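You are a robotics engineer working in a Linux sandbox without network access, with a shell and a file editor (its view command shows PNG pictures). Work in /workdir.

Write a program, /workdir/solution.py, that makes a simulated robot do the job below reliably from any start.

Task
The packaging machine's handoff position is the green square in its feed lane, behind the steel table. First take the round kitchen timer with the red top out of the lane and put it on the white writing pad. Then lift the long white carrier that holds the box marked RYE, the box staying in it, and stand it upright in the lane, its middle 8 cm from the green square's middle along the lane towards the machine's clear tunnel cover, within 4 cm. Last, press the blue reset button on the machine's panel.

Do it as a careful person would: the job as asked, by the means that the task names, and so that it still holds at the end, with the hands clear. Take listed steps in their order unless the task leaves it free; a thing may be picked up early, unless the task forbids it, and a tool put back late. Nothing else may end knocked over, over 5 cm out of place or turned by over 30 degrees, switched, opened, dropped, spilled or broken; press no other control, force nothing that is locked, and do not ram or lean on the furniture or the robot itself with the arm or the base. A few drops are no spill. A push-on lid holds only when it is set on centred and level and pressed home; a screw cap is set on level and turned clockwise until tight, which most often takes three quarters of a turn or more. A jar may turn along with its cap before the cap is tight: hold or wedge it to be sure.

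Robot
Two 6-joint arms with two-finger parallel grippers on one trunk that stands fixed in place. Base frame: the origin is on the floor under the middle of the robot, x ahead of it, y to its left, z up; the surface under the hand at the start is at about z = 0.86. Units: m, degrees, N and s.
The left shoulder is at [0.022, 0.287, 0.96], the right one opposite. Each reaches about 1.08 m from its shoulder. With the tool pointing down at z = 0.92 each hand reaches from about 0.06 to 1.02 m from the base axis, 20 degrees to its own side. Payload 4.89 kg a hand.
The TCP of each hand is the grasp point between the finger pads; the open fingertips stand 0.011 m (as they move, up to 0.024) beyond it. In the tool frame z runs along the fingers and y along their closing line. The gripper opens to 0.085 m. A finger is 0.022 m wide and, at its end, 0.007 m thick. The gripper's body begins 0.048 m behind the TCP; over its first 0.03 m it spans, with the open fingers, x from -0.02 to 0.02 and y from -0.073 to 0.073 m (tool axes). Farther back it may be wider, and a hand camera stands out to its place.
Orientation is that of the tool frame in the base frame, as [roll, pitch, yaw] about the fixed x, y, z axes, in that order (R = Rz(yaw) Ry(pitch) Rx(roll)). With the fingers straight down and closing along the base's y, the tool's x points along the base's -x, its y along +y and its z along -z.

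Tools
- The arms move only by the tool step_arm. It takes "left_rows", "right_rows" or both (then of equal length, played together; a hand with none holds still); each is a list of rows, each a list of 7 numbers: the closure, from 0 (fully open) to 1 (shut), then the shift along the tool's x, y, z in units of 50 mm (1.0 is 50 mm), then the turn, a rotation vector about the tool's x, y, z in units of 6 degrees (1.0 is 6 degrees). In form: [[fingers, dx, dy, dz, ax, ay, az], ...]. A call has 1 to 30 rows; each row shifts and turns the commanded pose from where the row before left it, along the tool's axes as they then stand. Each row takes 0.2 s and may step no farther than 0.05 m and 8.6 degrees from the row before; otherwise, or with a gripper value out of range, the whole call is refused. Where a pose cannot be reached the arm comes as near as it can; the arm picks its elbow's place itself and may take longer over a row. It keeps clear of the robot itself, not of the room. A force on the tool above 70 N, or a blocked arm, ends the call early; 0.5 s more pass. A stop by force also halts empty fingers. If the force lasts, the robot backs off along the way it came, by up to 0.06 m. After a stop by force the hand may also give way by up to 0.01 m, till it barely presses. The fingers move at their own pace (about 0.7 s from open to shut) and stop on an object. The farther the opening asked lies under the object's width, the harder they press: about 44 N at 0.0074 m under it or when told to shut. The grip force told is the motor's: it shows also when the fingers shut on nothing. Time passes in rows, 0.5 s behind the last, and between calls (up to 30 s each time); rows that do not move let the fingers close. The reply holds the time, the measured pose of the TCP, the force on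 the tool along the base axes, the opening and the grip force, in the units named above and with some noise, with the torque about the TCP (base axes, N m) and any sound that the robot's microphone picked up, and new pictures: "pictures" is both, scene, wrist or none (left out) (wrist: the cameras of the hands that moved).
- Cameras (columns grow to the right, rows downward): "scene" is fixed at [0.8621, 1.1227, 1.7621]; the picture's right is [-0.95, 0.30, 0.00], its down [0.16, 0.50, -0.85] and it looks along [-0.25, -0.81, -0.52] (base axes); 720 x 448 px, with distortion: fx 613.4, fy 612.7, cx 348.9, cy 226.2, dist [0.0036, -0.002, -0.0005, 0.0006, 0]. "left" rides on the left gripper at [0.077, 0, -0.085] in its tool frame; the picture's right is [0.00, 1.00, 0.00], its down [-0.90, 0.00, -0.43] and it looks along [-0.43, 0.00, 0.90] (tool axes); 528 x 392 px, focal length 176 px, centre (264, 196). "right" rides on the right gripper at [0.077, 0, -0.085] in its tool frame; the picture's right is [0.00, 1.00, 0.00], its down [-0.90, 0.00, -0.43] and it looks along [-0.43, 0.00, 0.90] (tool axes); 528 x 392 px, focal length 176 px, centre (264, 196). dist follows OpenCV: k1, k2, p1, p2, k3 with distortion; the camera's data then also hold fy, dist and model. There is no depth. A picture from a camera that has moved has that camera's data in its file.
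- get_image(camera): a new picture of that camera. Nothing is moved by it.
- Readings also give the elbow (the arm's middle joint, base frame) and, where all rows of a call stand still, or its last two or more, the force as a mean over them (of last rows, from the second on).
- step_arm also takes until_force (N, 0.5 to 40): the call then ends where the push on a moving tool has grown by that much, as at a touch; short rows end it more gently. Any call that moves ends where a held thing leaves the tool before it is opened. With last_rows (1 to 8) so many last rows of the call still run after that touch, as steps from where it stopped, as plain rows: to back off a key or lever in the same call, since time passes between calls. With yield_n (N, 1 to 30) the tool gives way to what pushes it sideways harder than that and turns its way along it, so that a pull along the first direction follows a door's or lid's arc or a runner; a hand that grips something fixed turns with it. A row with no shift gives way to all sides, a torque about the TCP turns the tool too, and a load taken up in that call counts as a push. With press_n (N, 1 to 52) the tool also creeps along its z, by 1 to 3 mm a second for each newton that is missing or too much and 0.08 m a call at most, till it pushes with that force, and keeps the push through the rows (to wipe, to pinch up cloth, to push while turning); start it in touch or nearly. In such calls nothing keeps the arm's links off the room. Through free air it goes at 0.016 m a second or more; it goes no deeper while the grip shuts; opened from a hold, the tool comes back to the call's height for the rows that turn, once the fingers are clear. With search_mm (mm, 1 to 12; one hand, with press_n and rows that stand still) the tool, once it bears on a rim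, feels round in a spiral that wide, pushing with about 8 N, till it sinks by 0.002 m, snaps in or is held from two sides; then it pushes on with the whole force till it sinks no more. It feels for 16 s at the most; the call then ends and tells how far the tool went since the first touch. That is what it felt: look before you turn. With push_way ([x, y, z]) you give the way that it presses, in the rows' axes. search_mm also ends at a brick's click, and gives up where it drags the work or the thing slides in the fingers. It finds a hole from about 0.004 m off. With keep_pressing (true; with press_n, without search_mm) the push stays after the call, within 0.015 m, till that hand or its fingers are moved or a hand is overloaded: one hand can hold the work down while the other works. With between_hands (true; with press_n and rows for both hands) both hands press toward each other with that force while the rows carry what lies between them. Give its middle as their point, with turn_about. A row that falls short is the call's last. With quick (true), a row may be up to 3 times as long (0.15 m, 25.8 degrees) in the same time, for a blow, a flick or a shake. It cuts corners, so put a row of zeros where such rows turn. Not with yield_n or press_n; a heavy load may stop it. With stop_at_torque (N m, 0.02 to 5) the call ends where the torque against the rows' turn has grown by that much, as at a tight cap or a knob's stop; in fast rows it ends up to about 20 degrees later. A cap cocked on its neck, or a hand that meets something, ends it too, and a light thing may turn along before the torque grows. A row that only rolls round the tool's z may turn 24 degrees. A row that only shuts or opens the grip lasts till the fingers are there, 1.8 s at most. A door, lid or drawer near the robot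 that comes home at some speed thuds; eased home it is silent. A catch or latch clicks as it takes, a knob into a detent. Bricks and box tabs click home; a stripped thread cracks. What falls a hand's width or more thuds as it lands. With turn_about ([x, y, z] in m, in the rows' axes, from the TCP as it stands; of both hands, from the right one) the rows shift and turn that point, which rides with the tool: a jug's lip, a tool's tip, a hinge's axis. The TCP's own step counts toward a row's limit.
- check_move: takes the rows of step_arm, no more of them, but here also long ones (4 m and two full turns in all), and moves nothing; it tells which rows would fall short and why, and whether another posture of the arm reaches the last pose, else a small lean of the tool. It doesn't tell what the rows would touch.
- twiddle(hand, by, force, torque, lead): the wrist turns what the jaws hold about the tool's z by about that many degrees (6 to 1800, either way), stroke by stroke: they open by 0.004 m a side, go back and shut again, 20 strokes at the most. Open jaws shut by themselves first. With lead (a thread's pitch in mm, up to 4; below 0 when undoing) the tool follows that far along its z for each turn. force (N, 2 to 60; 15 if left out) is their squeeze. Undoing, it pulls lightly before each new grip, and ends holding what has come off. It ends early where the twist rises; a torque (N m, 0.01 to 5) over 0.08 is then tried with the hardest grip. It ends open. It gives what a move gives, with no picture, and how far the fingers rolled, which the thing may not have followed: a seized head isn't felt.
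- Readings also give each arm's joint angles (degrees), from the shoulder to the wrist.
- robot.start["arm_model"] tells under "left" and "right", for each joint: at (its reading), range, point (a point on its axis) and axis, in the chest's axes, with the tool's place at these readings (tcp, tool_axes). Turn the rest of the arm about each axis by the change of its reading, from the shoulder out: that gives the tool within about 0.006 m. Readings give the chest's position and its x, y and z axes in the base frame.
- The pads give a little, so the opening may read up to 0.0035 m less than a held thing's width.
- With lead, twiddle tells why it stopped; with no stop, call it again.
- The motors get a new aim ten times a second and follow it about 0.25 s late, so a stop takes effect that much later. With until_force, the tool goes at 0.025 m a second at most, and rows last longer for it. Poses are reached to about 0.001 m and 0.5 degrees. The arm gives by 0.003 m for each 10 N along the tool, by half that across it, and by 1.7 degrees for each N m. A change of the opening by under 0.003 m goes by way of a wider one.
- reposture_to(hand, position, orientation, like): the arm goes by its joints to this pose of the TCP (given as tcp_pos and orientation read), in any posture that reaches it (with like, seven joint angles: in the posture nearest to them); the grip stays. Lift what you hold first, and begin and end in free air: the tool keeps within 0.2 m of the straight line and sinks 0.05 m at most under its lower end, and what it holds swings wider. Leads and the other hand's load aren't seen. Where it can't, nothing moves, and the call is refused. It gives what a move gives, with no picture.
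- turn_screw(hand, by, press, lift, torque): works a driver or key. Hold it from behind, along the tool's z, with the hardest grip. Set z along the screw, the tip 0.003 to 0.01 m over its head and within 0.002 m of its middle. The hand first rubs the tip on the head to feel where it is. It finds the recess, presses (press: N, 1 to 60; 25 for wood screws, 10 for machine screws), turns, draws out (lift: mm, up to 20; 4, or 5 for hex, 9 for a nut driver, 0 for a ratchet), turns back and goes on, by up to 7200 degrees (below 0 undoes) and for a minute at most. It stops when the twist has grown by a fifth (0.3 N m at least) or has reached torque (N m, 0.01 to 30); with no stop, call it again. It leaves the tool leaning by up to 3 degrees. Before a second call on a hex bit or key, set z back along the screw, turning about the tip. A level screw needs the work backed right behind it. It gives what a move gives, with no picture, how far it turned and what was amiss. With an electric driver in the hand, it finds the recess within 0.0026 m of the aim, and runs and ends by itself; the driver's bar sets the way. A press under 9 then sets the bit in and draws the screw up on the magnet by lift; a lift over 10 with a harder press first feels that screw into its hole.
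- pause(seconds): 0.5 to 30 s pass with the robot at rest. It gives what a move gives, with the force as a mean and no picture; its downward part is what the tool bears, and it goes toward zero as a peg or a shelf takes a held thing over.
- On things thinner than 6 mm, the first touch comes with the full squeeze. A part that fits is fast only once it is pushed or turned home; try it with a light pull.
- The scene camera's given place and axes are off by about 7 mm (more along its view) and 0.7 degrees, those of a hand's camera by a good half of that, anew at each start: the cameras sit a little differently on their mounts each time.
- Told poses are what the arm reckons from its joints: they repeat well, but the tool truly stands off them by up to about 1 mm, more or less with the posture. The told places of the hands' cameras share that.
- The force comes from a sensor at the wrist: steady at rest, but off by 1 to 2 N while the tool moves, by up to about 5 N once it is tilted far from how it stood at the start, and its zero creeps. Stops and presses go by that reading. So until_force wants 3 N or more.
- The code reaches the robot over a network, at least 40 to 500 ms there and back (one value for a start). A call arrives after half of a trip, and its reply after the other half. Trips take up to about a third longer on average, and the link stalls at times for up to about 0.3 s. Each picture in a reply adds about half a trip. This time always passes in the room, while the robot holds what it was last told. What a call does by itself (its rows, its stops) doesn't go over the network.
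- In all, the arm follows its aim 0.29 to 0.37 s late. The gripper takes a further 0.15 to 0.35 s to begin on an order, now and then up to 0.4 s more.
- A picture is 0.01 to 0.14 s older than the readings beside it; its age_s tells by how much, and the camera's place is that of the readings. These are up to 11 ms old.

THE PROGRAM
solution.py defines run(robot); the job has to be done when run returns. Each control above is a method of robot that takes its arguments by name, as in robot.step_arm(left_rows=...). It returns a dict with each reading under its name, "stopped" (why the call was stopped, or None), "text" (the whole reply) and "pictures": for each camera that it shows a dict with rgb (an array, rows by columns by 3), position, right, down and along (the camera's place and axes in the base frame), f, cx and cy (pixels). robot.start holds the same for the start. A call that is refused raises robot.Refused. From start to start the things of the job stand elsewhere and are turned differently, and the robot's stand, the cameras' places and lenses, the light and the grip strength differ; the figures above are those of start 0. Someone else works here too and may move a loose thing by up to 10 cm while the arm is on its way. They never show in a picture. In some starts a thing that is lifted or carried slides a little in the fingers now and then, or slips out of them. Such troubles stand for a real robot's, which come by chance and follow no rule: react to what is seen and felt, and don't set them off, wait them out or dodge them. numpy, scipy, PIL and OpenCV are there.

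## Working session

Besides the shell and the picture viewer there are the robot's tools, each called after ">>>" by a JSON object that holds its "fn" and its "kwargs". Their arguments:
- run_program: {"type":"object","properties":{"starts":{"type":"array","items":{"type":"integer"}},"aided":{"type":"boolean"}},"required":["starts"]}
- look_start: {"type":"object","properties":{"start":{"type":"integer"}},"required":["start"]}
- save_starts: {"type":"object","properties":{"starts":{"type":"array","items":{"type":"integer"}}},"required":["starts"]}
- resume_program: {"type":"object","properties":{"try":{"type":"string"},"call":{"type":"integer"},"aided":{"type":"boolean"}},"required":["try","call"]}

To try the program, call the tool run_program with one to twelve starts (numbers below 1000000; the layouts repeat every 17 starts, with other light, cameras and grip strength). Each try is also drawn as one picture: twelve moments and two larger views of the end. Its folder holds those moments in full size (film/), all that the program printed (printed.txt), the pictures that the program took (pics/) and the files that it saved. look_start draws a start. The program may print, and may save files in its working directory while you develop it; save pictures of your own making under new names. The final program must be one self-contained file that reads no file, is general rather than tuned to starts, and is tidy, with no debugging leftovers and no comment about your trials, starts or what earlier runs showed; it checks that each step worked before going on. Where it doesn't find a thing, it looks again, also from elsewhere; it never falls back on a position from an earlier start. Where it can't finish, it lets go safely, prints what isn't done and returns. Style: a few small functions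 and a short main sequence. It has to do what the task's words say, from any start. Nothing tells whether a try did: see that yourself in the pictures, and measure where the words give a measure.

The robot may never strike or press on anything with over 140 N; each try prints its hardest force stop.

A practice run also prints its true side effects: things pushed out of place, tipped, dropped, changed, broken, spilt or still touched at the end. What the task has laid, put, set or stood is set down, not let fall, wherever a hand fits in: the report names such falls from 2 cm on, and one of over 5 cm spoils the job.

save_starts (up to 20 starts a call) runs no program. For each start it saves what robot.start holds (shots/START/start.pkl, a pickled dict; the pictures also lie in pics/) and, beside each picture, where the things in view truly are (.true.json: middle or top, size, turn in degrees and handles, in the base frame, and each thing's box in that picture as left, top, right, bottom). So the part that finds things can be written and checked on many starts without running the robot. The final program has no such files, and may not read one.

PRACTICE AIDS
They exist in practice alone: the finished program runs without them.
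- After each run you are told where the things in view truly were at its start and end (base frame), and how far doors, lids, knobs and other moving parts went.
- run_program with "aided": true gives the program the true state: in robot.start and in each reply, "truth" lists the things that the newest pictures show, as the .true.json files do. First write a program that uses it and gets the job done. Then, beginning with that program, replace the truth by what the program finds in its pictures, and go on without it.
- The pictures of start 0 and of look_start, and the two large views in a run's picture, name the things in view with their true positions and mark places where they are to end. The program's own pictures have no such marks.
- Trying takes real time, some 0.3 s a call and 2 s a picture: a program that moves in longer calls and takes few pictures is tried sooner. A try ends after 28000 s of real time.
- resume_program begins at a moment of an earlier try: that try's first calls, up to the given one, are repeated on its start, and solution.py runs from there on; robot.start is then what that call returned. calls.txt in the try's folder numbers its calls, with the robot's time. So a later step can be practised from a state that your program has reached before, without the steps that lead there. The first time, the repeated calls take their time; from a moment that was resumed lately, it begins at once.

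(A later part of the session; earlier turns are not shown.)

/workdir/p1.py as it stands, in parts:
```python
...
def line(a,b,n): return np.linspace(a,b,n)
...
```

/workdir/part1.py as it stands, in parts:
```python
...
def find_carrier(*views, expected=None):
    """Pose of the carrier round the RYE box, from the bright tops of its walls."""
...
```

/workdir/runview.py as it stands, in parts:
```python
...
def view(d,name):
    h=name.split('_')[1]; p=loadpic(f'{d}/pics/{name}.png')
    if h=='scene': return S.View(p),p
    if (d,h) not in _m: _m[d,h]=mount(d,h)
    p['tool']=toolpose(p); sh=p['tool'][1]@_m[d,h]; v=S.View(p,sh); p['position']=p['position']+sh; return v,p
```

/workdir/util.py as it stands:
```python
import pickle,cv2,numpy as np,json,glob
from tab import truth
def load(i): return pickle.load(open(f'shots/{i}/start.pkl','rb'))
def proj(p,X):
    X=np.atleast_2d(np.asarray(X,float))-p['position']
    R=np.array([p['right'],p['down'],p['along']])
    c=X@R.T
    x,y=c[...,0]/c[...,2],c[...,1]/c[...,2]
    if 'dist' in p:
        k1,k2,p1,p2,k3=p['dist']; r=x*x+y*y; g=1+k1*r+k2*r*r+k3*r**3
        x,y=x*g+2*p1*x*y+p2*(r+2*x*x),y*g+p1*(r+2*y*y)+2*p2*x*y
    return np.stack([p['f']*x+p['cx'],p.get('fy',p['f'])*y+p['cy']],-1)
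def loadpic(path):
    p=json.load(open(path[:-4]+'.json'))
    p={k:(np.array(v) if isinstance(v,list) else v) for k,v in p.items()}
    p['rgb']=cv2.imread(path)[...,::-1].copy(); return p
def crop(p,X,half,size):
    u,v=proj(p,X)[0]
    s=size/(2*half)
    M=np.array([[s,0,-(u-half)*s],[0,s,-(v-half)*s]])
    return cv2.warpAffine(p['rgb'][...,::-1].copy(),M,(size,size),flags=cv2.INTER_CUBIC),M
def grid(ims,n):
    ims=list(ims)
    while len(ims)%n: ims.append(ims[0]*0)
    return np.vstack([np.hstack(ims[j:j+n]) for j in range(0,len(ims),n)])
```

```bash
cd /workdir && cat solution.py
```

```text
"""Move the timer from the feed lane to the pad, stand the RYE carrier in the lane, press RESET.

Lengths are in metres and angles in degrees. A thing's pose is [x, y, z, roll, pitch, yaw] of
the middle of its foot; a hand's pose is (position, rotation matrix). Both are in the base frame.
"""
import itertools

import cv2
import numpy as np
from scipy.ndimage import map_coordinates
from scipy.spatial import cKDTree
from scipy.spatial.transform import Rotation

HANDS = ("left", "right")
OTHER = {"left": "right", "right": "left"}
SIDE = {"left": 1, "right": -1}
ARM_BASE = {hand: np.array([0.06, 0.42 * SIDE[hand], 0.96]) for hand in HANDS}
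UP = np.array([0.0, 0.0, 1.0])
AHEAD = np.array([0.5, 0.0])
ATTEMPTS = 5
PICK_ATTEMPTS = 10
WIDE_OPEN = 0.085
WALL_OPENING = 0.028
CLEAR_Z = 1.08
HOVER_Z = 1.05
APPROACH_Z = 1.01
TIMER_CARRY_Z = 1.014
# Places from which a hand looks for a thing: x and y from where it is expected, and z.
LOOKOUTS = [(-0.04, 0, 1.16), (0.03, 0.06, 1.22), (0.14, 0, 1.15), (-0.12, -0.08, 1.2), (0, 0, 1.32),
            (0, -0.25, 1.28), (0, 0.25, 1.28), (0.25, 0, 1.25), (-0.25, 0, 1.28)]

TABLE_Z = 0.86
LANE_Z = TABLE_Z + 0.04
PAD_Z = TABLE_Z + 0.008
LANE_HALF_WIDTH = 0.095
SQUARE_HALF = 0.075
PAD_HALF = np.array([0.074, 0.105])
TIMER_RADIUS = 0.031
TIMER_CAP_BASE = 0.05
TIMER_CAP_RADII = np.array([0.03, 0.03, 0.012])
BOX_TOP = 0.115
CARRIER_HALF = np.array([0.073, 0.194])
CARRIER_GOAL = np.array([-0.003, 0.08, 0.0])

# Ways to take the timer, in its own frame: heights over its foot, and leans (tilt, heading) of the tool.
STANDING_GRIPS = (0.021, 0.055), list(itertools.product((-25, -12, 0, 15, 25, 35), range(0, 360, 5)))
LYING_GRIPS = (0.03,), [(tilt, 180 * (tilt < 0)) for tilt in (-115, -90, -70, -50, 40, 55, 70, 90, 115)]
# Tops of the carrier's walls in its own frame: start, end, normal.
CARRIER_RIMS = [((-0.065, -0.175, 0.118), (-0.065, 0.19, 0.118), (1, 0, 0)),
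                ((-0.06, 0.189, 0.119), (0.066, 0.189, 0.119), (0, 1, 0)),
                ((-0.064, -0.185, 0.138), (0.016, -0.185, 0.138), (0, 1, 0)),
                ((0.026, -0.185, 0.086), (0.064, -0.185, 0.086), (0, 1, 0)),
                ((0.07, -0.17, 0.03), (0.07, -0.1, 0.03), (1, 0, 0)),
                ((0.07, 0.1, 0.03), (0.07, 0.17, 0.03), (1, 0, 0))]
# Where each hand pinches its end wall, and how far it leans forward to reach the lane.
CARRIER_GRIPS = {"left": ((-0.004, 0.189, 0.095), 30), "right": ((-0.004, -0.185, 0.108), 15)}
# The machine's parts in the green square's frame: x range, y range, top.
MACHINE = {"bed": ((-0.1, 0.1), (-0.22, 0.55), 0.0),
           "near rail": ((-0.1, -0.09), (0.16, 0.55), 0.03),
           "far rail": ((0.09, 0.1), (-0.22, 0.55), 0.03),
           "guide": ((0.115, 0.16), (-0.22, 0.55), 0.04),
           "carriage": ((0.112, 0.16), (-0.15, -0.12), 0.055),
           "pusher": ((-0.078, 0.16), (-0.19, -0.15), 0.08),
           "knobs": ((0.15, 0.2), (0.09, 0.5), 0.14),
           "panel": ((0.15, 0.2), (0.09, 0.5), 0.24)}
BUTTON_PLANE = 0.167

CELL = 0.003
GRID = np.stack(np.meshgrid(np.arange(0.1, 1.1, CELL), np.arange(-0.9, 0.7, CELL), indexing="ij"), -1)


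# ---------------------------------------------------------------- geometry

def placed(poses, points):
    """Base-frame places of a thing's own points, for one pose or for many."""
    poses = np.asarray(poses, float)
    axes = Rotation.from_euler("xyz", poses[..., 3:], degrees=True).as_matrix()
    origin = poses[:3] if poses.ndim == 1 else poses[:, None, :3]
    return np.asarray(points, float) @ np.swapaxes(axes, -1, -2) + origin


def axes_of(pose):
    return Rotation.from_euler("xyz", pose[3:], degrees=True).as_matrix()


def relative(pose, point):
    """A base-frame point in a thing's own frame."""
    return (point[..., :3] - pose[:3]) @ axes_of(pose)


def upright(xy, z, yaw=0.0):
    return np.array([xy[0], xy[1], z, 0.0, 0.0, yaw])


def lying(pose):
    return pose[..., 4] > 45


def outline(edges, spacing):
    """Points along (start, end, normal) edges, and the normal at each of them."""
    runs = [np.linspace(a, b, 2 + int(np.linalg.norm(np.subtract(a, b)) / spacing)) for a, b, _ in edges]
    return np.vstack(runs), np.vstack([[edge[2]] * len(run) for edge, run in zip(edges, runs)])


def best_fit(score, guess, spread, count=400):
    """Maximise a batched score round a guess, by sampling ever closer to the best so far."""
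    rng = np.random.default_rng(0)
    best, spread = np.array([guess], float), np.array(spread, float)
    for shrink in 0.6 ** np.arange(11):
        steps = shrink * spread * rng.uniform(-1, 1, (count, len(spread)))
        tried = np.vstack([best, best[rng.integers(len(best), size=count)] + steps])
        scores = score(tried)
        best = tried[np.argsort(-scores)[:6]]
    return best[0], scores.max()


# ---------------------------------------------------------------- seeing

class View:
    """A picture, balanced so that the steel is grey, as log brightness and colour channels."""

    def __init__(self, picture, shift=0.0):
        rgb = picture["rgb"].astype(np.float32) + 8
        high, low = rgb.max(2), rgb.min(2)
        steel = rgb[(high >= np.percentile(high, 40)) & (high < 255) & (low > 0.6 * high)]
        if len(steel):
            rgb /= np.median(steel / steel.mean(1, keepdims=True), 0)
        r, g, b = np.moveaxis(np.log(cv2.GaussianBlur(rgb, (0, 0), 0.7)), 2, 0)
        self.light = np.exp((r + g + b) / 3) / 255
        self.red = r - g - abs(g - b)
        self.green = g - np.maximum(r, b)
        self.blue = b - np.maximum(r, g)
        self.brown = np.float32((r - g > 0.09) & (g - b > 0.14))
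        self.eye = np.array(picture["position"]) + shift
        self.axes = np.array([picture["right"], picture["down"], picture["along"]])
        self.focal = picture["f"]
        self.centre = np.array([picture["cx"], picture["cy"]]) - 0.5

    def read(self, channel, points, outside=np.nan):
        """The channel's values where these base-frame points show."""
        local = (points - self.eye) @ self.axes.T
        pixel = self.focal * local[..., :2] / np.maximum(local[..., 2:], 1e-4) + self.centre
        return map_coordinates(channel, [pixel[..., 1], pixel[..., 0]], order=1, cval=outside)

    def contrast(self, channel, poses, here, there):
        """How much higher the channel is at a thing's points `here` than at its points `there`."""
        return np.nan_to_num(self.read(channel, placed(poses, here)) - self.read(channel, placed(poses, there)))

    def from_above(self, channel, z):
        """The channel laid out on GRID, true to scale for what lies at height z."""
        return self.read(channel, np.dstack([GRID, np.full(GRID.shape[:2], z)]), outside=0.0)


def patches(mask):
    """Middle, length, width and long side's direction of each patch in a mask on GRID."""
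    for contour in cv2.findContours(np.uint8(mask), cv2.RETR_EXTERNAL, cv2.CHAIN_APPROX_NONE)[0]:
        middle, size, angle = cv2.minAreaRect(np.float32(GRID[contour[:, 0, 1], contour[:, 0, 0]]))
        yield np.array(middle), max(size) + CELL, min(size) + CELL, angle + 90 * (size[1] > size[0])


def peak(scores):
    """Place and value of the highest score on GRID."""
    cell = np.unravel_index(scores.argmax(), scores.shape)
    return GRID[cell], scores[cell]


def mount_error(views, poses):
    """How far a hand's camera sits off its told place (tool axes), from the open fingers' outline."""
    points, normals = outline([
        ((0.011, 0.0425, 0.0068), (0.011, 0.0480, 0.0068), (1, 0, 1)),
        ((0.006, 0.0426, 0.0105), (-0.008, 0.0426, 0.0105), (0, -1, 0)),
        ((-0.011, 0.0426, 0.006), (-0.011, 0.0426, -0.022), (0, -1, 0)),
        ((0.011, 0.0491, 0.0055), (0.011, 0.0491, 0.000), (0, 1, 0)),
        ((0.011, 0.0526, -0.007), (0.011, 0.0526, -0.024), (0, 1, 0))], 0.002)
    points, normals = (np.vstack([half, half * [1, -1, 1]]) for half in (points, 0.0008 * normals))

    def score(shifts):
        total = 0
        for view, (tcp, axes) in zip(views, poses):
            beside, on = (view.read(view.light, tcp + (points + way * normals - shifts[:, None]) @ axes.T, 0.0)
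                          for way in (1, -1))
            total += np.tanh(3 * (beside - on)).mean(1)
        return total
    return best_fit(score, np.zeros(3), [0.015, 0.015, 0.02], 1500)[0]


def find_lane(view):
    """Pose of the green square; its y axis runs along the lane, towards the tunnel."""
    half, cells = SQUARE_HALF, round(2 * SQUARE_HALF / CELL)
    green = np.clip(view.from_above(view.green, LANE_Z), 0, 0.15)
    frame = np.pad(np.zeros((cells - 3, cells - 3), np.float32), 2, constant_values=1)
    middle, _ = peak(cv2.filter2D(green - cv2.blur(green, (15, 15)), -1, frame))
    points, normals = outline([((-half, s * half, 0), (half, s * half, 0), (0, s, 0)) for s in (1, -1)]
                              + [((s * half, -half, 0), (s * half, half, 0), (s, 0, 0)) for s in (1, -1)], 0.005)

    def score(poses):
        return np.mean([np.tanh(5 * view.contrast(view.green, poses, points, points + gap * normals)).mean(1)
                        for gap in (-0.009, -0.005, 0.005, 0.009)], 0)
    pose, quality = best_fit(score, upright(middle, LANE_Z), [0.02, 0.02, 0, 0, 0, 12], 200)
    return pose if quality > 0.12 else None


def cap_shows(view, poses, points):
    """For each pose of the timer, which of these points are in line with the red dome on its top."""
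    axes = Rotation.from_euler("xyz", poses[:, 3:], degrees=True).as_matrix()
    eye = ((view.eye - poses[:, None, :3]) @ axes - TIMER_CAP_BASE * UP) / TIMER_CAP_RADII
    rays = (points - view.eye) @ axes / TIMER_CAP_RADII
    rays /= np.linalg.norm(rays, axis=2, keepdims=True)
    nearest = -(eye * rays).sum(2)
    inside = 1 + nearest ** 2 - (eye ** 2).sum(2)
    return (inside > 0) & (eye[..., 2] + (nearest - np.sqrt(abs(inside))) * rays[..., 2] > 0)


def fit_timer(view, middle, z, yaws):
    """Pose and fit of a timer whose top is the red patch at `middle`: standing, or lying along one of `yaws`."""
    steps = np.linspace(-0.06, 0.06, 48)
    points = np.array(list(itertools.product(middle[0] + steps, middle[1] + steps, [z + TIMER_CAP_BASE])))
    red = view.read(view.red, points, 0.0) > 0.45

    def overlap(poses):
        shows = cap_shows(view, poses, points)
        return (shows & red).sum(1) / (1 + (shows | red).sum(1)) - 0.12 * lying(poses)

    fits = [best_fit(overlap, upright(middle, z), [0.01, 0.01, 0, 0, 0, 0], 30)]
    for yaw in yaws:
        foot = placed(upright(middle, z + TIMER_RADIUS, yaw), [-TIMER_CAP_BASE, 0, 0])
        fits.append(best_fit(overlap, np.r_[foot, 0, 90, yaw], [0.025, 0.025, 0, 0, 0, 25], 100))
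    return max(fits, key=lambda fit: fit[1])


def find_timer(view, lane):
    """Pose of the timer in the lane or on the table, standing or lying, from its red top."""
    fits = []
    for z in (LANE_Z, (TABLE_Z + PAD_Z) / 2):
        for middle, length, width, angle in patches(view.from_above(view.red, z + TIMER_CAP_BASE) > 0.45):
            across = relative(lane, upright(middle, z))[0]
            supported = across < LANE_HALF_WIDTH and (across > -LANE_HALF_WIDTH) == (z == LANE_Z)
            if supported and 0.035 < length < 0.12:
                fits.append(fit_timer(view, middle, z, (angle - 90, angle + 90) if width < 0.85 * length else ()))
    pose, quality = max(fits, key=lambda fit: fit[1], default=(None, 0))
    return pose if quality > 0.6 else None


def timer_is_at(view, timer):
    """Whether the near edge of the red top shows where a timer standing here has it, unless a box hides it."""
    towards = view.eye - timer[:3]
    angles = np.arctan2(towards[1], towards[0]) + np.linspace(-0.8, 0.8, 9)
    inside, outside = (np.c_[radius * np.cos(angles), radius * np.sin(angles), np.full(9, TIMER_CAP_BASE)]
                       for radius in (TIMER_RADIUS - 0.012, TIMER_RADIUS + 0.012))
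    hidden = view.read(view.brown, placed(timer, inside), 0.0) > 0.5
    return ((view.contrast(view.red, timer, inside, outside) > 0.25) | hidden).mean() > 0.7


def find_pad(view):
    """Pose of the pad's top: its red binding, and the side of it on which the paper lies."""
    x, y = PAD_HALF
    edge, normals = outline([((-x, -y, 0), (x, -y, 0), (0, -1, 0))]
                            + [((s * x, -y, 0), (s * x, 0.075, 0), (s, 0, 0)) for s in (1, -1)], 0.008)
    binding, outward = outline([((-x, b, 0), (x, b, 0), (0, s, 0)) for b, s in ((0.084, -1), (y, 1))]
                               + [((s * x, 0.088, 0), (s * x, 0.101, 0), (s, 0, 0)) for s in (1, -1)], 0.006)
    paper = np.array(list(itertools.product(np.linspace(-0.06, 0.06, 5), np.linspace(-0.09, 0.07, 6), [0])))

    def score(poses):
        step = view.contrast(view.light, poses, edge - 0.003 * normals, edge + 0.003 * normals)
        slope = view.contrast(view.light, poses, edge - 0.009 * normals, edge - 0.003 * normals)
        red = view.contrast(view.red, poses, binding - 0.003 * outward, binding + 0.003 * outward)
        return (np.tanh(15 * abs(step)) - np.tanh(15 * abs(slope))).mean(1) + 2 * np.tanh(2 * red).mean(1)

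    found = []
    for middle, length, width, angle in patches(view.from_above(view.red, PAD_Z) > 0.28):
        if 0.08 < length < 0.18 and 0.014 < width < 0.042:
            for yaw in (angle, angle + 180):
                guess = upright(placed(upright(middle, PAD_Z, yaw), [0, -0.095, 0]), PAD_Z, yaw)
                slack = 0.01 + max(x - length / 2, 0)
                pose, quality = best_fit(score, guess, [slack, slack, 0, 0, 0, 4], 150)
                whiteness = np.median(view.read(view.light, placed(pose, paper), 1.0)) / np.median(view.light)
                found.append((quality - 0.5 * (whiteness < 0.8), pose))
    found.sort(key=lambda item: -item[0])
    return found[0][1] if found and found[0][0] > max(1.2, found[1][0] + 0.2) else None


def find_rye_box(view, z):
    """Place of the brown box that has red lettering on its top, if it stands at height z."""
    brown = cv2.blur(view.from_above(view.brown, z + BOX_TOP), (33, 33))
    red = view.from_above(view.red, z + BOX_TOP)
    lettering = cv2.blur(red, (7, 7)) - cv2.blur(red, (19, 19))
    middle, strength = peak(lettering * (brown > 0.85))
    return middle if strength > 0.08 else None


def find_carrier(*views, expected=None):
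    """Pose of the carrier round the RYE box, from the bright tops of its walls."""
    rim, normals = outline(CARRIER_RIMS, 0.01)

    def score(poses):
        ridges = [view.contrast(view.light, poses, rim + way * 0.0015 * normals, rim + way * 0.007 * normals)
                  for view in views for way in (1, -1)]
        return np.tanh(6 * np.hstack(ridges)).mean(1)

    z = TABLE_Z if expected is None else expected[2]
    boxes = [box for box in (find_rye_box(view, z) for view in views) if box is not None]
    fits = [best_fit(score, upright(box, z), [0.02, 0.06, 0, 0, 0, 30], 1500) for box in boxes]
    if boxes and expected is not None:
< truncated lines 304-429 >
...ed by the scene camera."""
    for attempt, lookout in enumerate(LOOKOUTS):
        if attempt or near is None:
            guesses = (find(rig.look("scene")), near, AHEAD)
            near = next(guess for guess in guesses if guess is not None)
        spot = np.clip(np.r_[near[:2], 0] + lookout, [0.3, -0.65, 0], [0.82, 0.4, 2])
        rig.rise([hand])
        rig.move({hand: (within_reach(hand, spot), tool(8))})
        found = find(rig.look(hand))
        if found is not None:
            return found
    raise Trouble(f"{name} was not found")


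def let_go(rig, hands, opening, resting=False):
    """Lower what the hands hold until it rests, open them and lift them clear. True if it was set down."""
    for group in [hands] + [[hand] for hand in hands if len(hands) > 1]:
        if not resting and all(map(rig.holds, group)):
            lowest = min(rig.pose(hand)[0][2] for hand in group)
            rig.shift(group, (TABLE_Z + 0.02 - lowest) * UP, 0.004, until_force=7)
    set_down = any(rig.holds(hand) for hand in hands)
    rig.grip(hands, opening)
    rig.rise(hands)
    return set_down


# ---------------------------------------------------------------- the timer

def hand_shape():
    """Points round the open fingers, their knuckles, the hand camera and the wrist (tool frame)."""
    sections = [(0, 0.011, 0.05, 0.011), (0, 0.011, 0.053, -0.008), (0, 0.014, 0.06, -0.022),
                (0, 0.018, 0.072, -0.032), (0, 0.02, 0.073, -0.06), (0, 0.04, 0.073, -0.085),
                (0.085, 0.025, 0.04, -0.075), (-0.05, 0.022, 0.03, -0.095),
                (0, 0.045, 0.045, -0.13), (0, 0.05, 0.05, -0.17), (0, 0.05, 0.05, -0.21)]
    return np.array([(x + i * half_x, j * half_y, z) for x, half_x, half_y, z in sections
                     for i in (-1, 0, 1) for j in (-1, -0.5, 0, 0.5, 1)])


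def over(point):
    """Where the hand stands before it goes down to a point: lower where the arm's reach ends."""
    return np.r_[point[:2], np.interp(point[0], [0.72, 0.82], [HOVER_Z, APPROACH_Z])]


def wrist_is_free(hand, tcp, axes):
    """Whether the forearm's end stays within reach and above the table's things on the way down to a pose."""
    link = np.cross(np.cross(UP, tcp - ARM_BASE[hand]), axes[:, 2])
    offset = 0.1 * link / np.linalg.norm(link) - 0.242 * axes[:, 2]
    return (tcp + offset)[2] > 1.055 and np.linalg.norm(over(tcp) + offset - ARM_BASE[hand]) < 0.83


def roomy_grip(rig, hand, timer, heights, leans, tops, failed=()):
    """Height, tilt and hand pose of the grip with most room round the timer, unlike the poses that failed."""
    natural = tool(15, np.degrees(np.arctan2(timer[1] - 0.29 * SIDE[hand], timer[0])) / 2)
    shape, options = hand_shape(), []
    for height in heights:
        tcp = placed(timer, height * UP)
        tree = cKDTree(tops[tops[:, 2] > tcp[2] - 0.018])
        for tilt, heading in leans:
            axes = axes_of(timer) @ tool(tilt, heading)
            if angle_between(natural, axes) < 135 and wrist_is_free(hand, tcp, axes):
                swept = tcp + shape @ axes.T + np.arange(0, 0.13, 0.01)[:, None, None] * UP
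                room = min(tree.query(swept, distance_upper_bound=0.02)[0].min(), 0.02)
                again = any(np.linalg.norm(tcp - place) < 0.012 and angle_between(axes, turn) < 25
                            for place, turn in failed)
                awkward = 4e-5 * angle_between(natural, axes) + 1e-4 * abs(tilt - 15) + 0.3 * height
                options.append((awkward - room + (room < 0.007) + again, height, tilt, (tcp, axes)))
    for _, height, tilt, (tcp, axes) in sorted(options, key=lambda option: option[0]):
        if rig.reaches(hand, (over(tcp), axes)):
            return height, tilt, (tcp, axes)
    raise Trouble("the timer's place is out of reach")


def pick_timer(rig, hand, timer, lane, tops, failed):
    """Grip the timer and give the grip's height and tilt. A grip that misses is added to `failed`."""
    spot = placed(timer, 0.1 * UP)
    rig.move({hand: (within_reach(hand, np.array([spot[0] + 0.05, spot[1], HOVER_Z])), tool(15))})
    seen = find_timer(rig.look(hand), lane)
    timer = timer if seen is None else seen
    grips = LYING_GRIPS if lying(timer) else STANDING_GRIPS
    height, tilt, (tcp, axes) = roomy_grip(rig, hand, timer, *grips, tops, failed)
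    rig.move({hand: (over(tcp), axes)}, 0.015)
    rig.move({hand: (tcp, axes)}, 0.005, until_force=7)
    short = rig.pose(hand)[0][2] - tcp[2]
    if lying(timer):
        between_fingers = short < 0.011
    else:
        between_fingers = height + short < 0.059 and timer_is_at(rig.look(hand), timer)
    if between_fingers:
        rig.grip([hand], 0)
    if rig.holds(hand, thinnest=0.054):
        return relative(timer, rig.pose(hand)[0])[2], tilt
    failed.append((tcp, axes))
    return None


def timer_route(start, end, lane, carrier):
    """Corners that lead straight out of the lane and round the carrier's end, over the bare table."""
    across, along, _ = relative(lane, start)
    route = [start, placed(lane, [min(across, -LANE_HALF_WIDTH - 0.048), along, 0])]
    start, end = relative(carrier, route[-1]), relative(carrier, end)
    room = CARRIER_HALF + 0.052
    if (abs(np.linspace(start, end)[:, :2]) < room - 0.015).all(1).any():
        sides = np.clip([start[0], end[0]], -room[0], room[0])
        route += list(placed(carrier, [(x, np.copysign(room[1], end[1]), 0) for x in sides]))
    return route


def bring_timer(rig, hand, height, tilt, route, pad, tops):
    """Carry the held timer to the pad's middle and stand it there by touch. False if it got lost."""
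    def carry_to(point, z, axes):
        return rig.move({hand: (np.r_[point[:2], z], axes)}, 0.025) and rig.holds(hand)

    if not carry_to(route[0], over(route[0])[2], rig.pose(hand)[1]):
        return False
    z, axes = TIMER_CARRY_Z + height, tool(np.clip(tilt, 8, 35), -20 * SIDE[hand])
    if not (all(carry_to(within_reach(hand, np.r_[corner[:2], z]), z, axes) for corner in route)
            and carry_to(pad, CLEAR_Z, axes)):
        return False
    for camera in (hand, "scene"):
        seen = find_pad(rig.look(camera))
        if seen is not None:
            pad = seen
            break
    leans = [(np.clip(tilt, -50, 40), heading) for heading in range(0, 360, 5)]
    _, _, (tcp, axes) = roomy_grip(rig, hand, pad, [height], leans, tops)
    if not (carry_to(tcp, HOVER_Z, axes) and carry_to(tcp, tcp[2] + 0.07, axes)):
        return False
    touched = not rig.move({hand: (tcp - 0.008 * UP, axes)}, 0.003, until_force=5)
    return touched and rig.holds(hand)


def move_timer(rig, lane, pad, carrier):
    hand, near, set_down, failed = "right", lane, False, []
    walls = [slab(carrier, *zip(-CARRIER_HALF, CARRIER_HALF), 0.12),
             placed(carrier, outline(CARRIER_RIMS, 0.005)[0])]
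    for _ in range(PICK_ATTEMPTS):
        timer = seek(rig, hand, "the timer", lambda view: find_timer(view, lane), near)
        if set_down and not lying(timer):
            pad = seek(rig, hand, "the pad", find_pad, timer)
            if (abs(relative(pad, timer)[:2]) < PAD_HALF - TIMER_RADIUS).all():
                return
        if hand != nearer_hand(timer):
            rig.park([hand])
            hand = OTHER[hand]
            rig.move({hand: (within_reach(hand, np.r_[timer[:2], 0] + LOOKOUTS[0]), tool(8))})
        tops = np.vstack([obstacles([rig.look(hand)], lane), *walls])
        grip = pick_timer(rig, hand, timer, lane, tops, failed)
        route = timer_route(rig.pose(hand)[0], pad, lane, carrier)
        set_down = grip is not None and bring_timer(rig, hand, *grip, route, pad, tops)
        near = rig.pose(hand)[0]
        let_go(rig, [hand], WIDE_OPEN, resting=set_down)
    raise Trouble("the timer did not get onto the pad")


# ---------------------------------------------------------------- the carrier

def wall_grips(carrier, above=0.0):
    return {hand: (placed(carrier, point + above * UP), axes_of(carrier) @ tool(tilt))
            for hand, (point, tilt) in CARRIER_GRIPS.items()}


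def hover_over_carrier(rig, carrier):
    """Bring a hand over each end wall, and give the carrier's pose once both cameras confirm it."""
    for _ in range(ATTEMPTS):
        rig.closure.update(dict.fromkeys(HANDS, 1 - WALL_OPENING / WIDE_OPEN))
        rig.move(wall_grips(carrier, 0.095))
        views = [rig.look(hand) for hand in HANDS]
        seen = find_carrier(*views, expected=carrier)
        if seen is None:
            rig.park(["left"])
            seen = seek(rig, "right", "the carrier", lambda view: find_carrier(view, expected=carrier), carrier)
        elif np.linalg.norm(seen[:3] - carrier[:3]) < 0.008 and abs(seen[5] - carrier[5]) < 2:
            return seen, views
        carrier = seen
    raise Trouble("the carrier could not be made out")


def pick_carrier(rig, carrier):
    grips = wall_grips(carrier)
    rig.move(wall_grips(carrier, 0.07), 0.015)
    rig.move(grips, 0.005, until_force=5)
    if all(rig.pose(hand)[0][2] < grips[hand][0][2] + 0.012 for hand in HANDS):
        rig.grip(HANDS, 0)
    return all(rig.holds(hand, thickest=0.013) for hand in HANDS)


def regain_wall(rig, hand, carrier):
    """Follow the end that has dropped out of a hand down its arc, by touch, and pinch it again."""
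    hinge = CARRIER_GRIPS[OTHER[hand]][0]
    dropped = carrier + np.array([0, 0, 0, -25, 0, 4]) * SIDE[hand]
    dropped[:3] += placed(carrier, hinge) - placed(dropped, hinge)
    rig.grip([hand], 0.045)
    rig.move({hand: wall_grips(dropped)[hand]}, 0.005, until_force=6)
    rig.shift([hand], 0.005 * UP)
    rig.grip([hand], 0)


def gaps(carrier, points, margin=0.0):
    """How far each point lies outside the carrier's footprint."""
    return (abs(relative(carrier, points)[:, :2]) - CARRIER_HALF - margin).max(1)


def carrier_route(start, lane, tops):
    """Poses that take the carrier across where it has most room, rising only where it has to."""
    def corners(along):
        points = placed(lane, [(relative(lane, start)[0], along, 0), (CARRIER_GOAL[0], along, 0), CARRIER_GOAL])
        return [upright(start, 0, start[5])] + [upright(point, 0, lane[5]) for point in points]

    def room(along):
        tall = tops[tops[:, 2] > LANE_Z + 0.06]
        narrowest = min(gaps(pose, tall).min() for pose in np.linspace(*corners(along)[1:3], 20))
        return min(narrowest, 0.03) - 0.1 * abs(along - CARRIER_GOAL[1])

    def height_for(pose):
        return max(start[2] + 0.035, tops[gaps(pose, tops) < 0.016, 2].max(initial=0) + 0.045)

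    way = corners(max(CARRIER_GOAL[1] + np.linspace(-0.06, 0.06, 41), key=room))
    route = [upright(start, height_for(way[0]), start[5])]
    for a, b in zip(way, way[1:]):
        poses = np.linspace(a, b, 30)
        for here, ahead in zip(poses, poses[1:]):
            if height_for(ahead) > route[-1][2]:
                route += [upright(here, z, here[5]) for z in (route[-1][2], height_for(ahead))]
        if abs(b - a).max() > 0.002:
            route.append(upright(b, route[-1][2], b[5]))
    return route


def bring_carrier(rig, carrier, lane, tops):
    """Take the held carrier over its place in the lane, and give the pose that it got to.

    If a hand loses it, or an end slides down in the fingers (which bends both wrists the same
    way), it is taken only as far as the last free place on the table, to be gripped anew.
    """
    tops = tops[(gaps(carrier, tops) > 0.02) | (tops[:, 2] < LANE_Z + 0.05)]
    way_back = []
    for carrier in carrier_route(carrier, lane, tops):
        held = rig.move(wall_grips(carrier), 0.02) and all(map(rig.holds, HANDS))
        level = abs(sum(rig.state[hand + "_moment"][0] for hand in HANDS)) < 1.0
        carrier[:3] += rig.pose("right")[0] - wall_grips(carrier)["right"][0]
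        if gaps(carrier, tops, margin=(0.01, 0.028)).min() > 0:
            if not (held and level):
                break
            way_back = []
        elif not held:
            for hand in HANDS:
                if rig.holds(OTHER[hand]) and not rig.holds(hand):
                    regain_wall(rig, hand, carrier)
            for carrier in reversed(way_back + [carrier]):
                rig.move(wall_grips(carrier), 0.015)
            break
        way_back.append(carrier)
    return carrier


def move_carrier(rig, lane, carrier):
    rig.move(wall_grips(carrier, 0.17))
    set_down = False
    for _ in range(PICK_ATTEMPTS):
        carrier, views = hover_over_carrier(rig, carrier)
        off = abs(relative(lane, carrier) - CARRIER_GOAL)
        if set_down and (off < [0.009, 0.02, 0.008]).all():
            return
        if pick_carrier(rig, carrier):
            carrier = bring_carrier(rig, carrier, lane, obstacles(views, lane))
            carrier[2] = LANE_Z if relative(lane, carrier)[0] > -LANE_HALF_WIDTH else TABLE_Z
        set_down = let_go(rig, HANDS, WALL_OPENING)
    raise Trouble("the carrier did not get to its place in the lane")


# ---------------------------------------------------------------- the button

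def press_reset(rig, lane):
    button = placed(lane, [BUTTON_PLANE, 0.25, 0.14])
    hand = nearer_hand(button)
    rig.park([OTHER[hand]])
    rig.closure[hand] = 0.0
    rig.shift([hand], [-0.03, 0, 0.04])
    inward = axes_of(lane)[:, 0]
    axes = tool(55, lane[5] - 15 * SIDE[hand], 90)
    fingertip = axes @ [0.008 * SIDE[hand], 0.006, 0.024]

    def aim(back, up=0.0):
        return {hand: (button - fingertip - back * inward + up * UP, axes)}

    for attempt in range(ATTEMPTS):
        rig.closure[hand] = 0.0
        for back, up in ((0.14 + 0.02 * attempt, 0.08), (0.06 + 0.01 * attempt, 0.02 + 0.01 * attempt)):
            rig.move(aim(back, up))
            seen = find_button(rig.look(hand), lane)
            button = button if seen is None else seen
        if seen is None:
            continue
        rig.grip([hand], 0)
        rig.move(aim(0.02), 0.01)
        rig.move(aim(-0.015), 0.0015, until_force=10)
        clicked = "click" in rig.state["text"]
        rig.move(aim(0.05, 0.01), 0.02)
        if clicked:
            rig.move(aim(0.14, 0.1))
            return
    raise Trouble("the blue button was not heard to click")


# ---------------------------------------------------------------- the job

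def run(robot):
    rig = Rig(robot)
    to_do = ["timer onto the pad", "carrier into the lane", "reset button"]
    try:
        rig.park(["left"])
        pad = seek(rig, "right", "the pad", find_pad)
        carrier = seek(rig, "right", "the carrier", find_carrier)
        lane = seek(rig, "right", "the green square", find_lane)
        move_timer(rig, lane, pad, carrier)
        to_do.pop(0)
        move_carrier(rig, lane, carrier)
        to_do.pop(0)
        press_reset(rig, lane)
        to_do.pop(0)
    except (Trouble, robot.Refused) as trouble:
        print(f"Stopped: {trouble}. Not done: {', '.join(to_do)}.")
        let_go(rig, HANDS, WIDE_OPEN)
    rig.park(HANDS)
```

View /workdir/runs/020_start210/film.png

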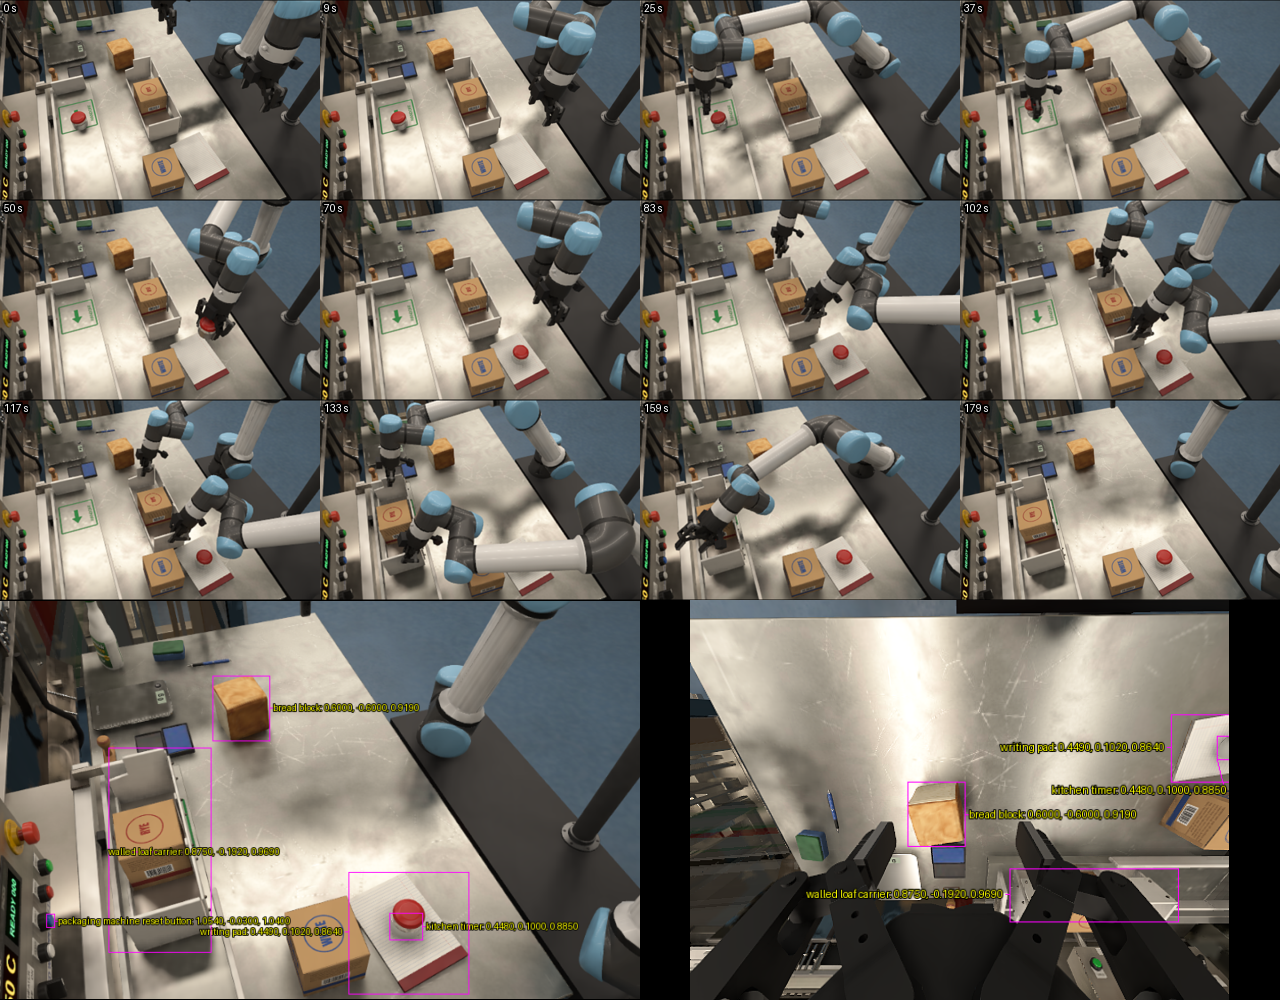

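```bash
cd /workdir && sed -n 300,432p solution.py; cat sheet.py
```

```text
    z = TABLE_Z if expected is None else expected[2]
    boxes = [box for box in (find_rye_box(view, z) for view in views) if box is not None]
    fits = [best_fit(score, upright(box, z), [0.02, 0.06, 0, 0, 0, 30], 1500) for box in boxes]
    if boxes and expected is not None:
        fits.append(best_fit(score, expected, [0.02, 0.03, 0, 0, 0, 5], 600))
    pose, quality = max(fits, key=lambda fit: fit[1], default=(None, 0))
    return pose if quality > 0.2 else None


def find_button(view, lane):
    """Middle of the blue cap on the machine's panel."""
    along, up = np.meshgrid(np.arange(0.05, 0.5, 0.001), np.arange(0.08, 0.3, 0.001))
    panel = placed(lane, np.dstack([np.full(up.shape, BUTTON_PLANE), along, up]))
    blue = view.read(view.blue, panel, 0.0)
    solid = cv2.blur(blue, (13, 13))
    cell = np.unravel_index(solid.argmax(), solid.shape)
    cap = (blue > solid[cell] / 2) & (np.linalg.norm(panel - panel[cell], axis=2) < 0.02)
    return panel[cap].mean(0) if solid[cell] > 0.25 and 200 < cap.sum() < 800 else None


def slab(pose, x_range, y_range, top):
    """Points that cover the top of a block."""
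    xs, ys = (np.linspace(low, high, 2 + int((high - low) / 0.008)) for low, high in (x_range, y_range))
    return placed(pose, list(itertools.product(xs, ys, [top])))


def obstacles(views, lane):
    """Points on top of the machine's parts and of the brown boxes and loaves in these views."""
    tops = [slab(lane, *part) for part in MACHINE.values()]
    for view in views:
        solid = cv2.morphologyEx(view.brown, cv2.MORPH_CLOSE, np.ones((15, 15)))
        column = np.uint8(view.from_above(solid, TABLE_Z + 0.105) * view.from_above(solid, TABLE_Z + 0.022) > 0.5)
        cells = GRID[::2, ::2][cv2.morphologyEx(column, cv2.MORPH_OPEN, np.ones((9, 9)))[::2, ::2] > 0]
        points = np.c_[cells, np.full(len(cells), TABLE_Z + BOX_TOP)]
        tops.append(points[relative(lane, points)[:, 0] < -LANE_HALF_WIDTH])
    return np.vstack(tops)


# ---------------------------------------------------------------- moving

class Trouble(Exception):
    """A step cannot be finished."""


def tool(tilt, heading=0.0, roll=0.0):
    """Tool axes for fingers that point down, leant by `tilt` towards `heading`."""
    return Rotation.from_euler("ZYZ", [heading, 180 - tilt, roll], degrees=True).as_matrix()


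def angle_between(axes, other):
    return np.degrees(Rotation.from_matrix(axes.T @ other).magnitude())


def nearer_hand(point):
    return "left" if point[1] > 0 else "right"


def within_reach(hand, point):
    """The point, drawn in towards the arm's base as far as a slightly leant tool needs."""
    base = ARM_BASE[hand][:2]
    reach = 0.13 + np.sqrt(0.8 ** 2 - (point[2] - 0.73) ** 2)
    out = point[:2] - base
    return np.r_[base + out * min(1, reach / np.linalg.norm(out)), point[2]]


class Rig:
    """The two arms and the cameras, worked in base-frame poses."""

    def __init__(self, robot):
        self.robot, self.state = robot, robot.start
        self.closure = dict.fromkeys(HANDS, 0.0)
        self.mount = {hand: mount_error([View(robot.start["pictures"][hand])], [self.pose(hand)]) for hand in HANDS}

    def pose(self, hand):
        axes = Rotation.from_euler("xyz", self.state[hand + "_orientation"], degrees=True).as_matrix()
        return np.array(self.state[hand + "_tcp_pos"]), axes

    def holds(self, hand, thinnest=0.003, thickest=0.075):
        return self.closure[hand] == 1 and thinnest < self.state[hand + "_width"] < thickest

    def look(self, camera):
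        picture = self.robot.get_image(camera=camera)["pictures"][camera]
        return View(picture, self.pose(camera)[1] @ self.mount[camera] if camera in HANDS else 0.0)

    def rows(self, hand, goal, count):
        position, axes = self.pose(hand)
        shift, turn = (goal[0] - position) / count, Rotation.from_matrix(axes.T @ goal[1]).as_rotvec() / count
        return [np.r_[self.closure[hand], shift @ axes @ Rotation.from_rotvec(k * turn).as_matrix() / 0.05,
                      np.degrees(turn) / 6].tolist() for k in range(count)]

    def reaches(self, hand, goal):
        reply = self.robot.check_move(**{hand + "_rows": self.rows(hand, goal, 1)})
        return f"{hand} hand would fall short" not in reply

    def move(self, goals, step=0.04, **options):
        """Take hands straight to their goals, together. False if something stopped them."""
        count = 1
        for hand, (position, axes) in goals.items():
            turn = angle_between(self.pose(hand)[1], axes)
            count = max(count, 1 + int(np.linalg.norm(position - self.pose(hand)[0]) / step), 1 + int(turn / 7))
        rows = {hand + "_rows": self.rows(hand, goal, count) for hand, goal in goals.items()}
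        for first in range(0, count, 30):
            self.state = self.robot.step_arm(**{key: rows[key][first:first + 30] for key in rows}, **options)
            if self.state["stopped"]:
                if "left the tool" in self.state["stopped"]:
                    self.state = self.robot.pause(seconds=1)  # so that the empty fingers read as shut
                return False
        return True

    def shift(self, hands, by, step=0.03, **options):
        return self.move({hand: (self.pose(hand)[0] + by, self.pose(hand)[1]) for hand in hands}, step, **options)

    def grip(self, hands, opening):
        self.closure.update(dict.fromkeys(hands, 1 - opening / WIDE_OPEN))
        self.state = self.robot.step_arm(**{hand + "_rows": [[self.closure[hand]] + [0] * 6] * 3 for hand in hands})

    def rise(self, hands):
        """Go straight up to where the hands pass over everything."""
        low = {hand: self.pose(hand) for hand in hands if self.pose(hand)[0][2] < CLEAR_Z - 0.005}
        if low:
            self.move({hand: (np.r_[tcp[:2], CLEAR_Z], axes) for hand, (tcp, axes) in low.items()}, 0.025)

    def park(self, hands):
        self.rise(hands)
        self.closure.update(dict.fromkeys(hands, 0.0))
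        self.move({hand: (np.array([0.45, 0.55 * SIDE[hand], 1.22]), tool(0)) for hand in hands})


def seek(rig, hand, name, find, near=None):
    """Find a thing from above where it is expected, else from other places, helped by the scene camera."""
    for attempt, lookout in enumerate(LOOKOUTS):
        if attempt or near is None:
            guesses = (find(rig.look("scene")), near, AHEAD)
import sys
from util import *
# sheet.py dir ncols scale names...
d=sys.argv[1]; n=int(sys.argv[2]); s=float(sys.argv[3])
ims=[]
for nm in sys.argv[4:]:
    for f in sorted(glob.glob(f'{d}/pics/{nm}.png')):
        m=cv2.imread(f); m=cv2.resize(m,None,fx=s,fy=s,interpolation=cv2.INTER_CUBIC if s>1 else cv2.INTER_AREA)
        cv2.putText(m,f.split('/')[-3][-9:]+' '+f.split('/')[-1][:-4],(3,14),0,0.45,(0,255,255),1); ims.append(m)
H=max(m.shape[0] for m in ims); W=max(m.shape[1] for m in ims)
ims=[cv2.copyMakeBorder(m,0,H-m.shape[0],0,W-m.shape[1],0) for m in ims]
cv2.imwrite('v/a.png',grid(ims,n))
```

```bash
cd /workdir && ls runs/020_start210/film; cat runview.py; python3 - <<'E'
import cv2,glob,numpy as np
fs=sorted(glob.glob('runs/020_start210/film/*'))
ims=[cv2.imread(f) for f in fs[:8]]
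print([m.shape for m in ims])
out=[]
for f,m in zip(fs,ims):
    h,w=m.shape[:2]
    c=m[int(h*0.55):,int(w*0.4):int(w*0.8)].copy()
    c=cv2.resize(c,(384,270))
    for x in range(0,384,48): cv2.line(c,(x,0),(x,270),(0,255,255),1)
    for y in range(0,270,45): cv2.line(c,(0,y),(384,y),(0,255,255),1)
    cv2.putText(c,f.split('/')[-1],(3,14),0,0.5,(0,0,255),2); out.append(c)
cv2.imwrite('v/a.png',np.vstack([np.hstack(out[:4]),np.hstack(out[4:8])]))
E
for d in runs/020_start2*; do echo $d calls $(wc -l < $d/calls.txt) pauses: $(grep -n pause $d/calls.txt | tr '\n' ' ') printed: $(cat $d/printed.txt); done
```

```text
00_0s.png
01_9s.png
02_25s.png
03_37s.png
04_50s.png
05_70s.png
06_83s.png
07_102s.png
08_117s.png
09_133s.png
10_159s.png
11_179s.png
from util import *
import solution as S
def mount(d,h):
    p=loadpic(f'{d}/pics/000_{h}.png'); return S.mount_error([S.View(p)],[toolpose(p)])
def toolpose(p):
    C=np.array([p['right'],p['down'],p['along']]); 
    s=load(0); q=s['pictures']['right']; R0=S.Rotation.from_euler('xyz',s['right_orientation'],degrees=True).as_matrix()
    Ct=np.array([q['right'],q['down'],q['along']])@R0; off=(np.array(q['position'])-s['right_tcp_pos'])@R0
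    R=np.linalg.solve(C,Ct); return p['position']-R@off,R
_m={}
def view(d,name):
    h=name.split('_')[1]; p=loadpic(f'{d}/pics/{name}.png')
    if h=='scene': return S.View(p),p
    if (d,h) not in _m: _m[d,h]=mount(d,h)
    p['tool']=toolpose(p); sh=p['tool'][1]@_m[d,h]; v=S.View(p,sh); p['position']=p['position']+sh; return v,p
[(400, 640, 3), (400, 640, 3), (400, 640, 3), (400, 640, 3), (400, 640, 3), (400, 640, 3), (400, 640, 3), (400, 640, 3)]
runs/020_start200 calls 69 pauses: printed:
runs/020_start201 calls 80 pauses: printed:
runs/020_start202 calls 87 pauses: 25:25 37.3 s pause printed:
runs/020_start203 calls 80 pauses: printed:
runs/020_start204 calls 101 pauses: 22:22 37.6 s pause 39:39 66.8 s pause printed:
runs/020_start205 calls 94 pauses: 33:33 51.8 s pause printed:
runs/020_start206 calls 83 pauses: printed:
runs/020_start207 calls 84 pauses: printed:
runs/020_start208 calls 70 pauses: printed:
runs/020_start209 calls 94 pauses: printed:
runs/020_start210 calls 82 pauses: printed:
runs/020_start211 calls 69 pauses: printed:
```

View /workdir/v/a.png

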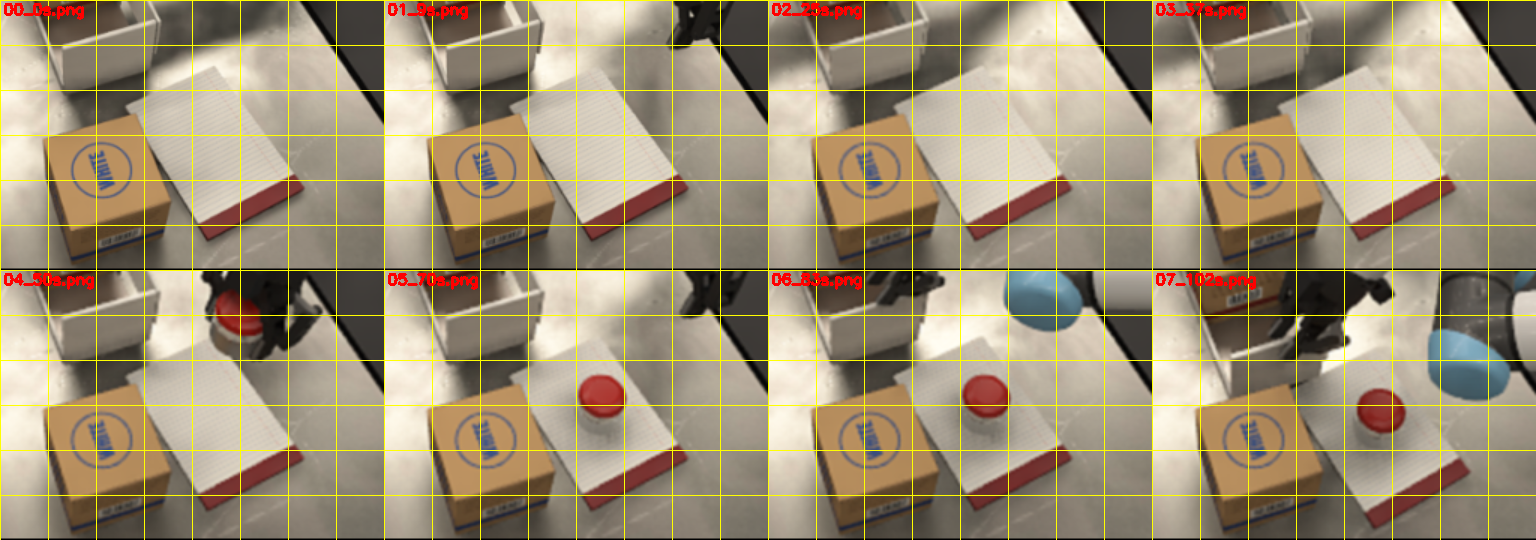

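```bash
cd /workdir && python3 - <<'E'
import cv2,glob,numpy as np
d='runs/020_start210/'
a=[cv2.imread(d+'film/'+n) for n in ('06_83s.png','07_102s.png')]
b=[cv2.resize(cv2.imread(d+'pics/'+n+'.png'),(640,475)) for n in ('050_left','067_left')]
c=[cv2.resize(cv2.imread(d+'pics/'+n+'.png'),(640,475)) for n in ('051_right','068_right')]
cv2.imwrite('v/a.png',np.vstack([np.hstack(a),np.hstack(b),np.hstack(c)]))
from runview import *
for l,r in (('050_left','051_right'),('067_left','068_right')):
    vs=[view(d,n)[0] for n in (l,r)]
    print(np.round(S.find_carrier(*vs),4))
E
```

```text
[ 0.5426 -0.2551  0.86    0.      0.     -0.4158]
[ 0.5438 -0.1901  0.86    0.      0.     -0.4672]
```

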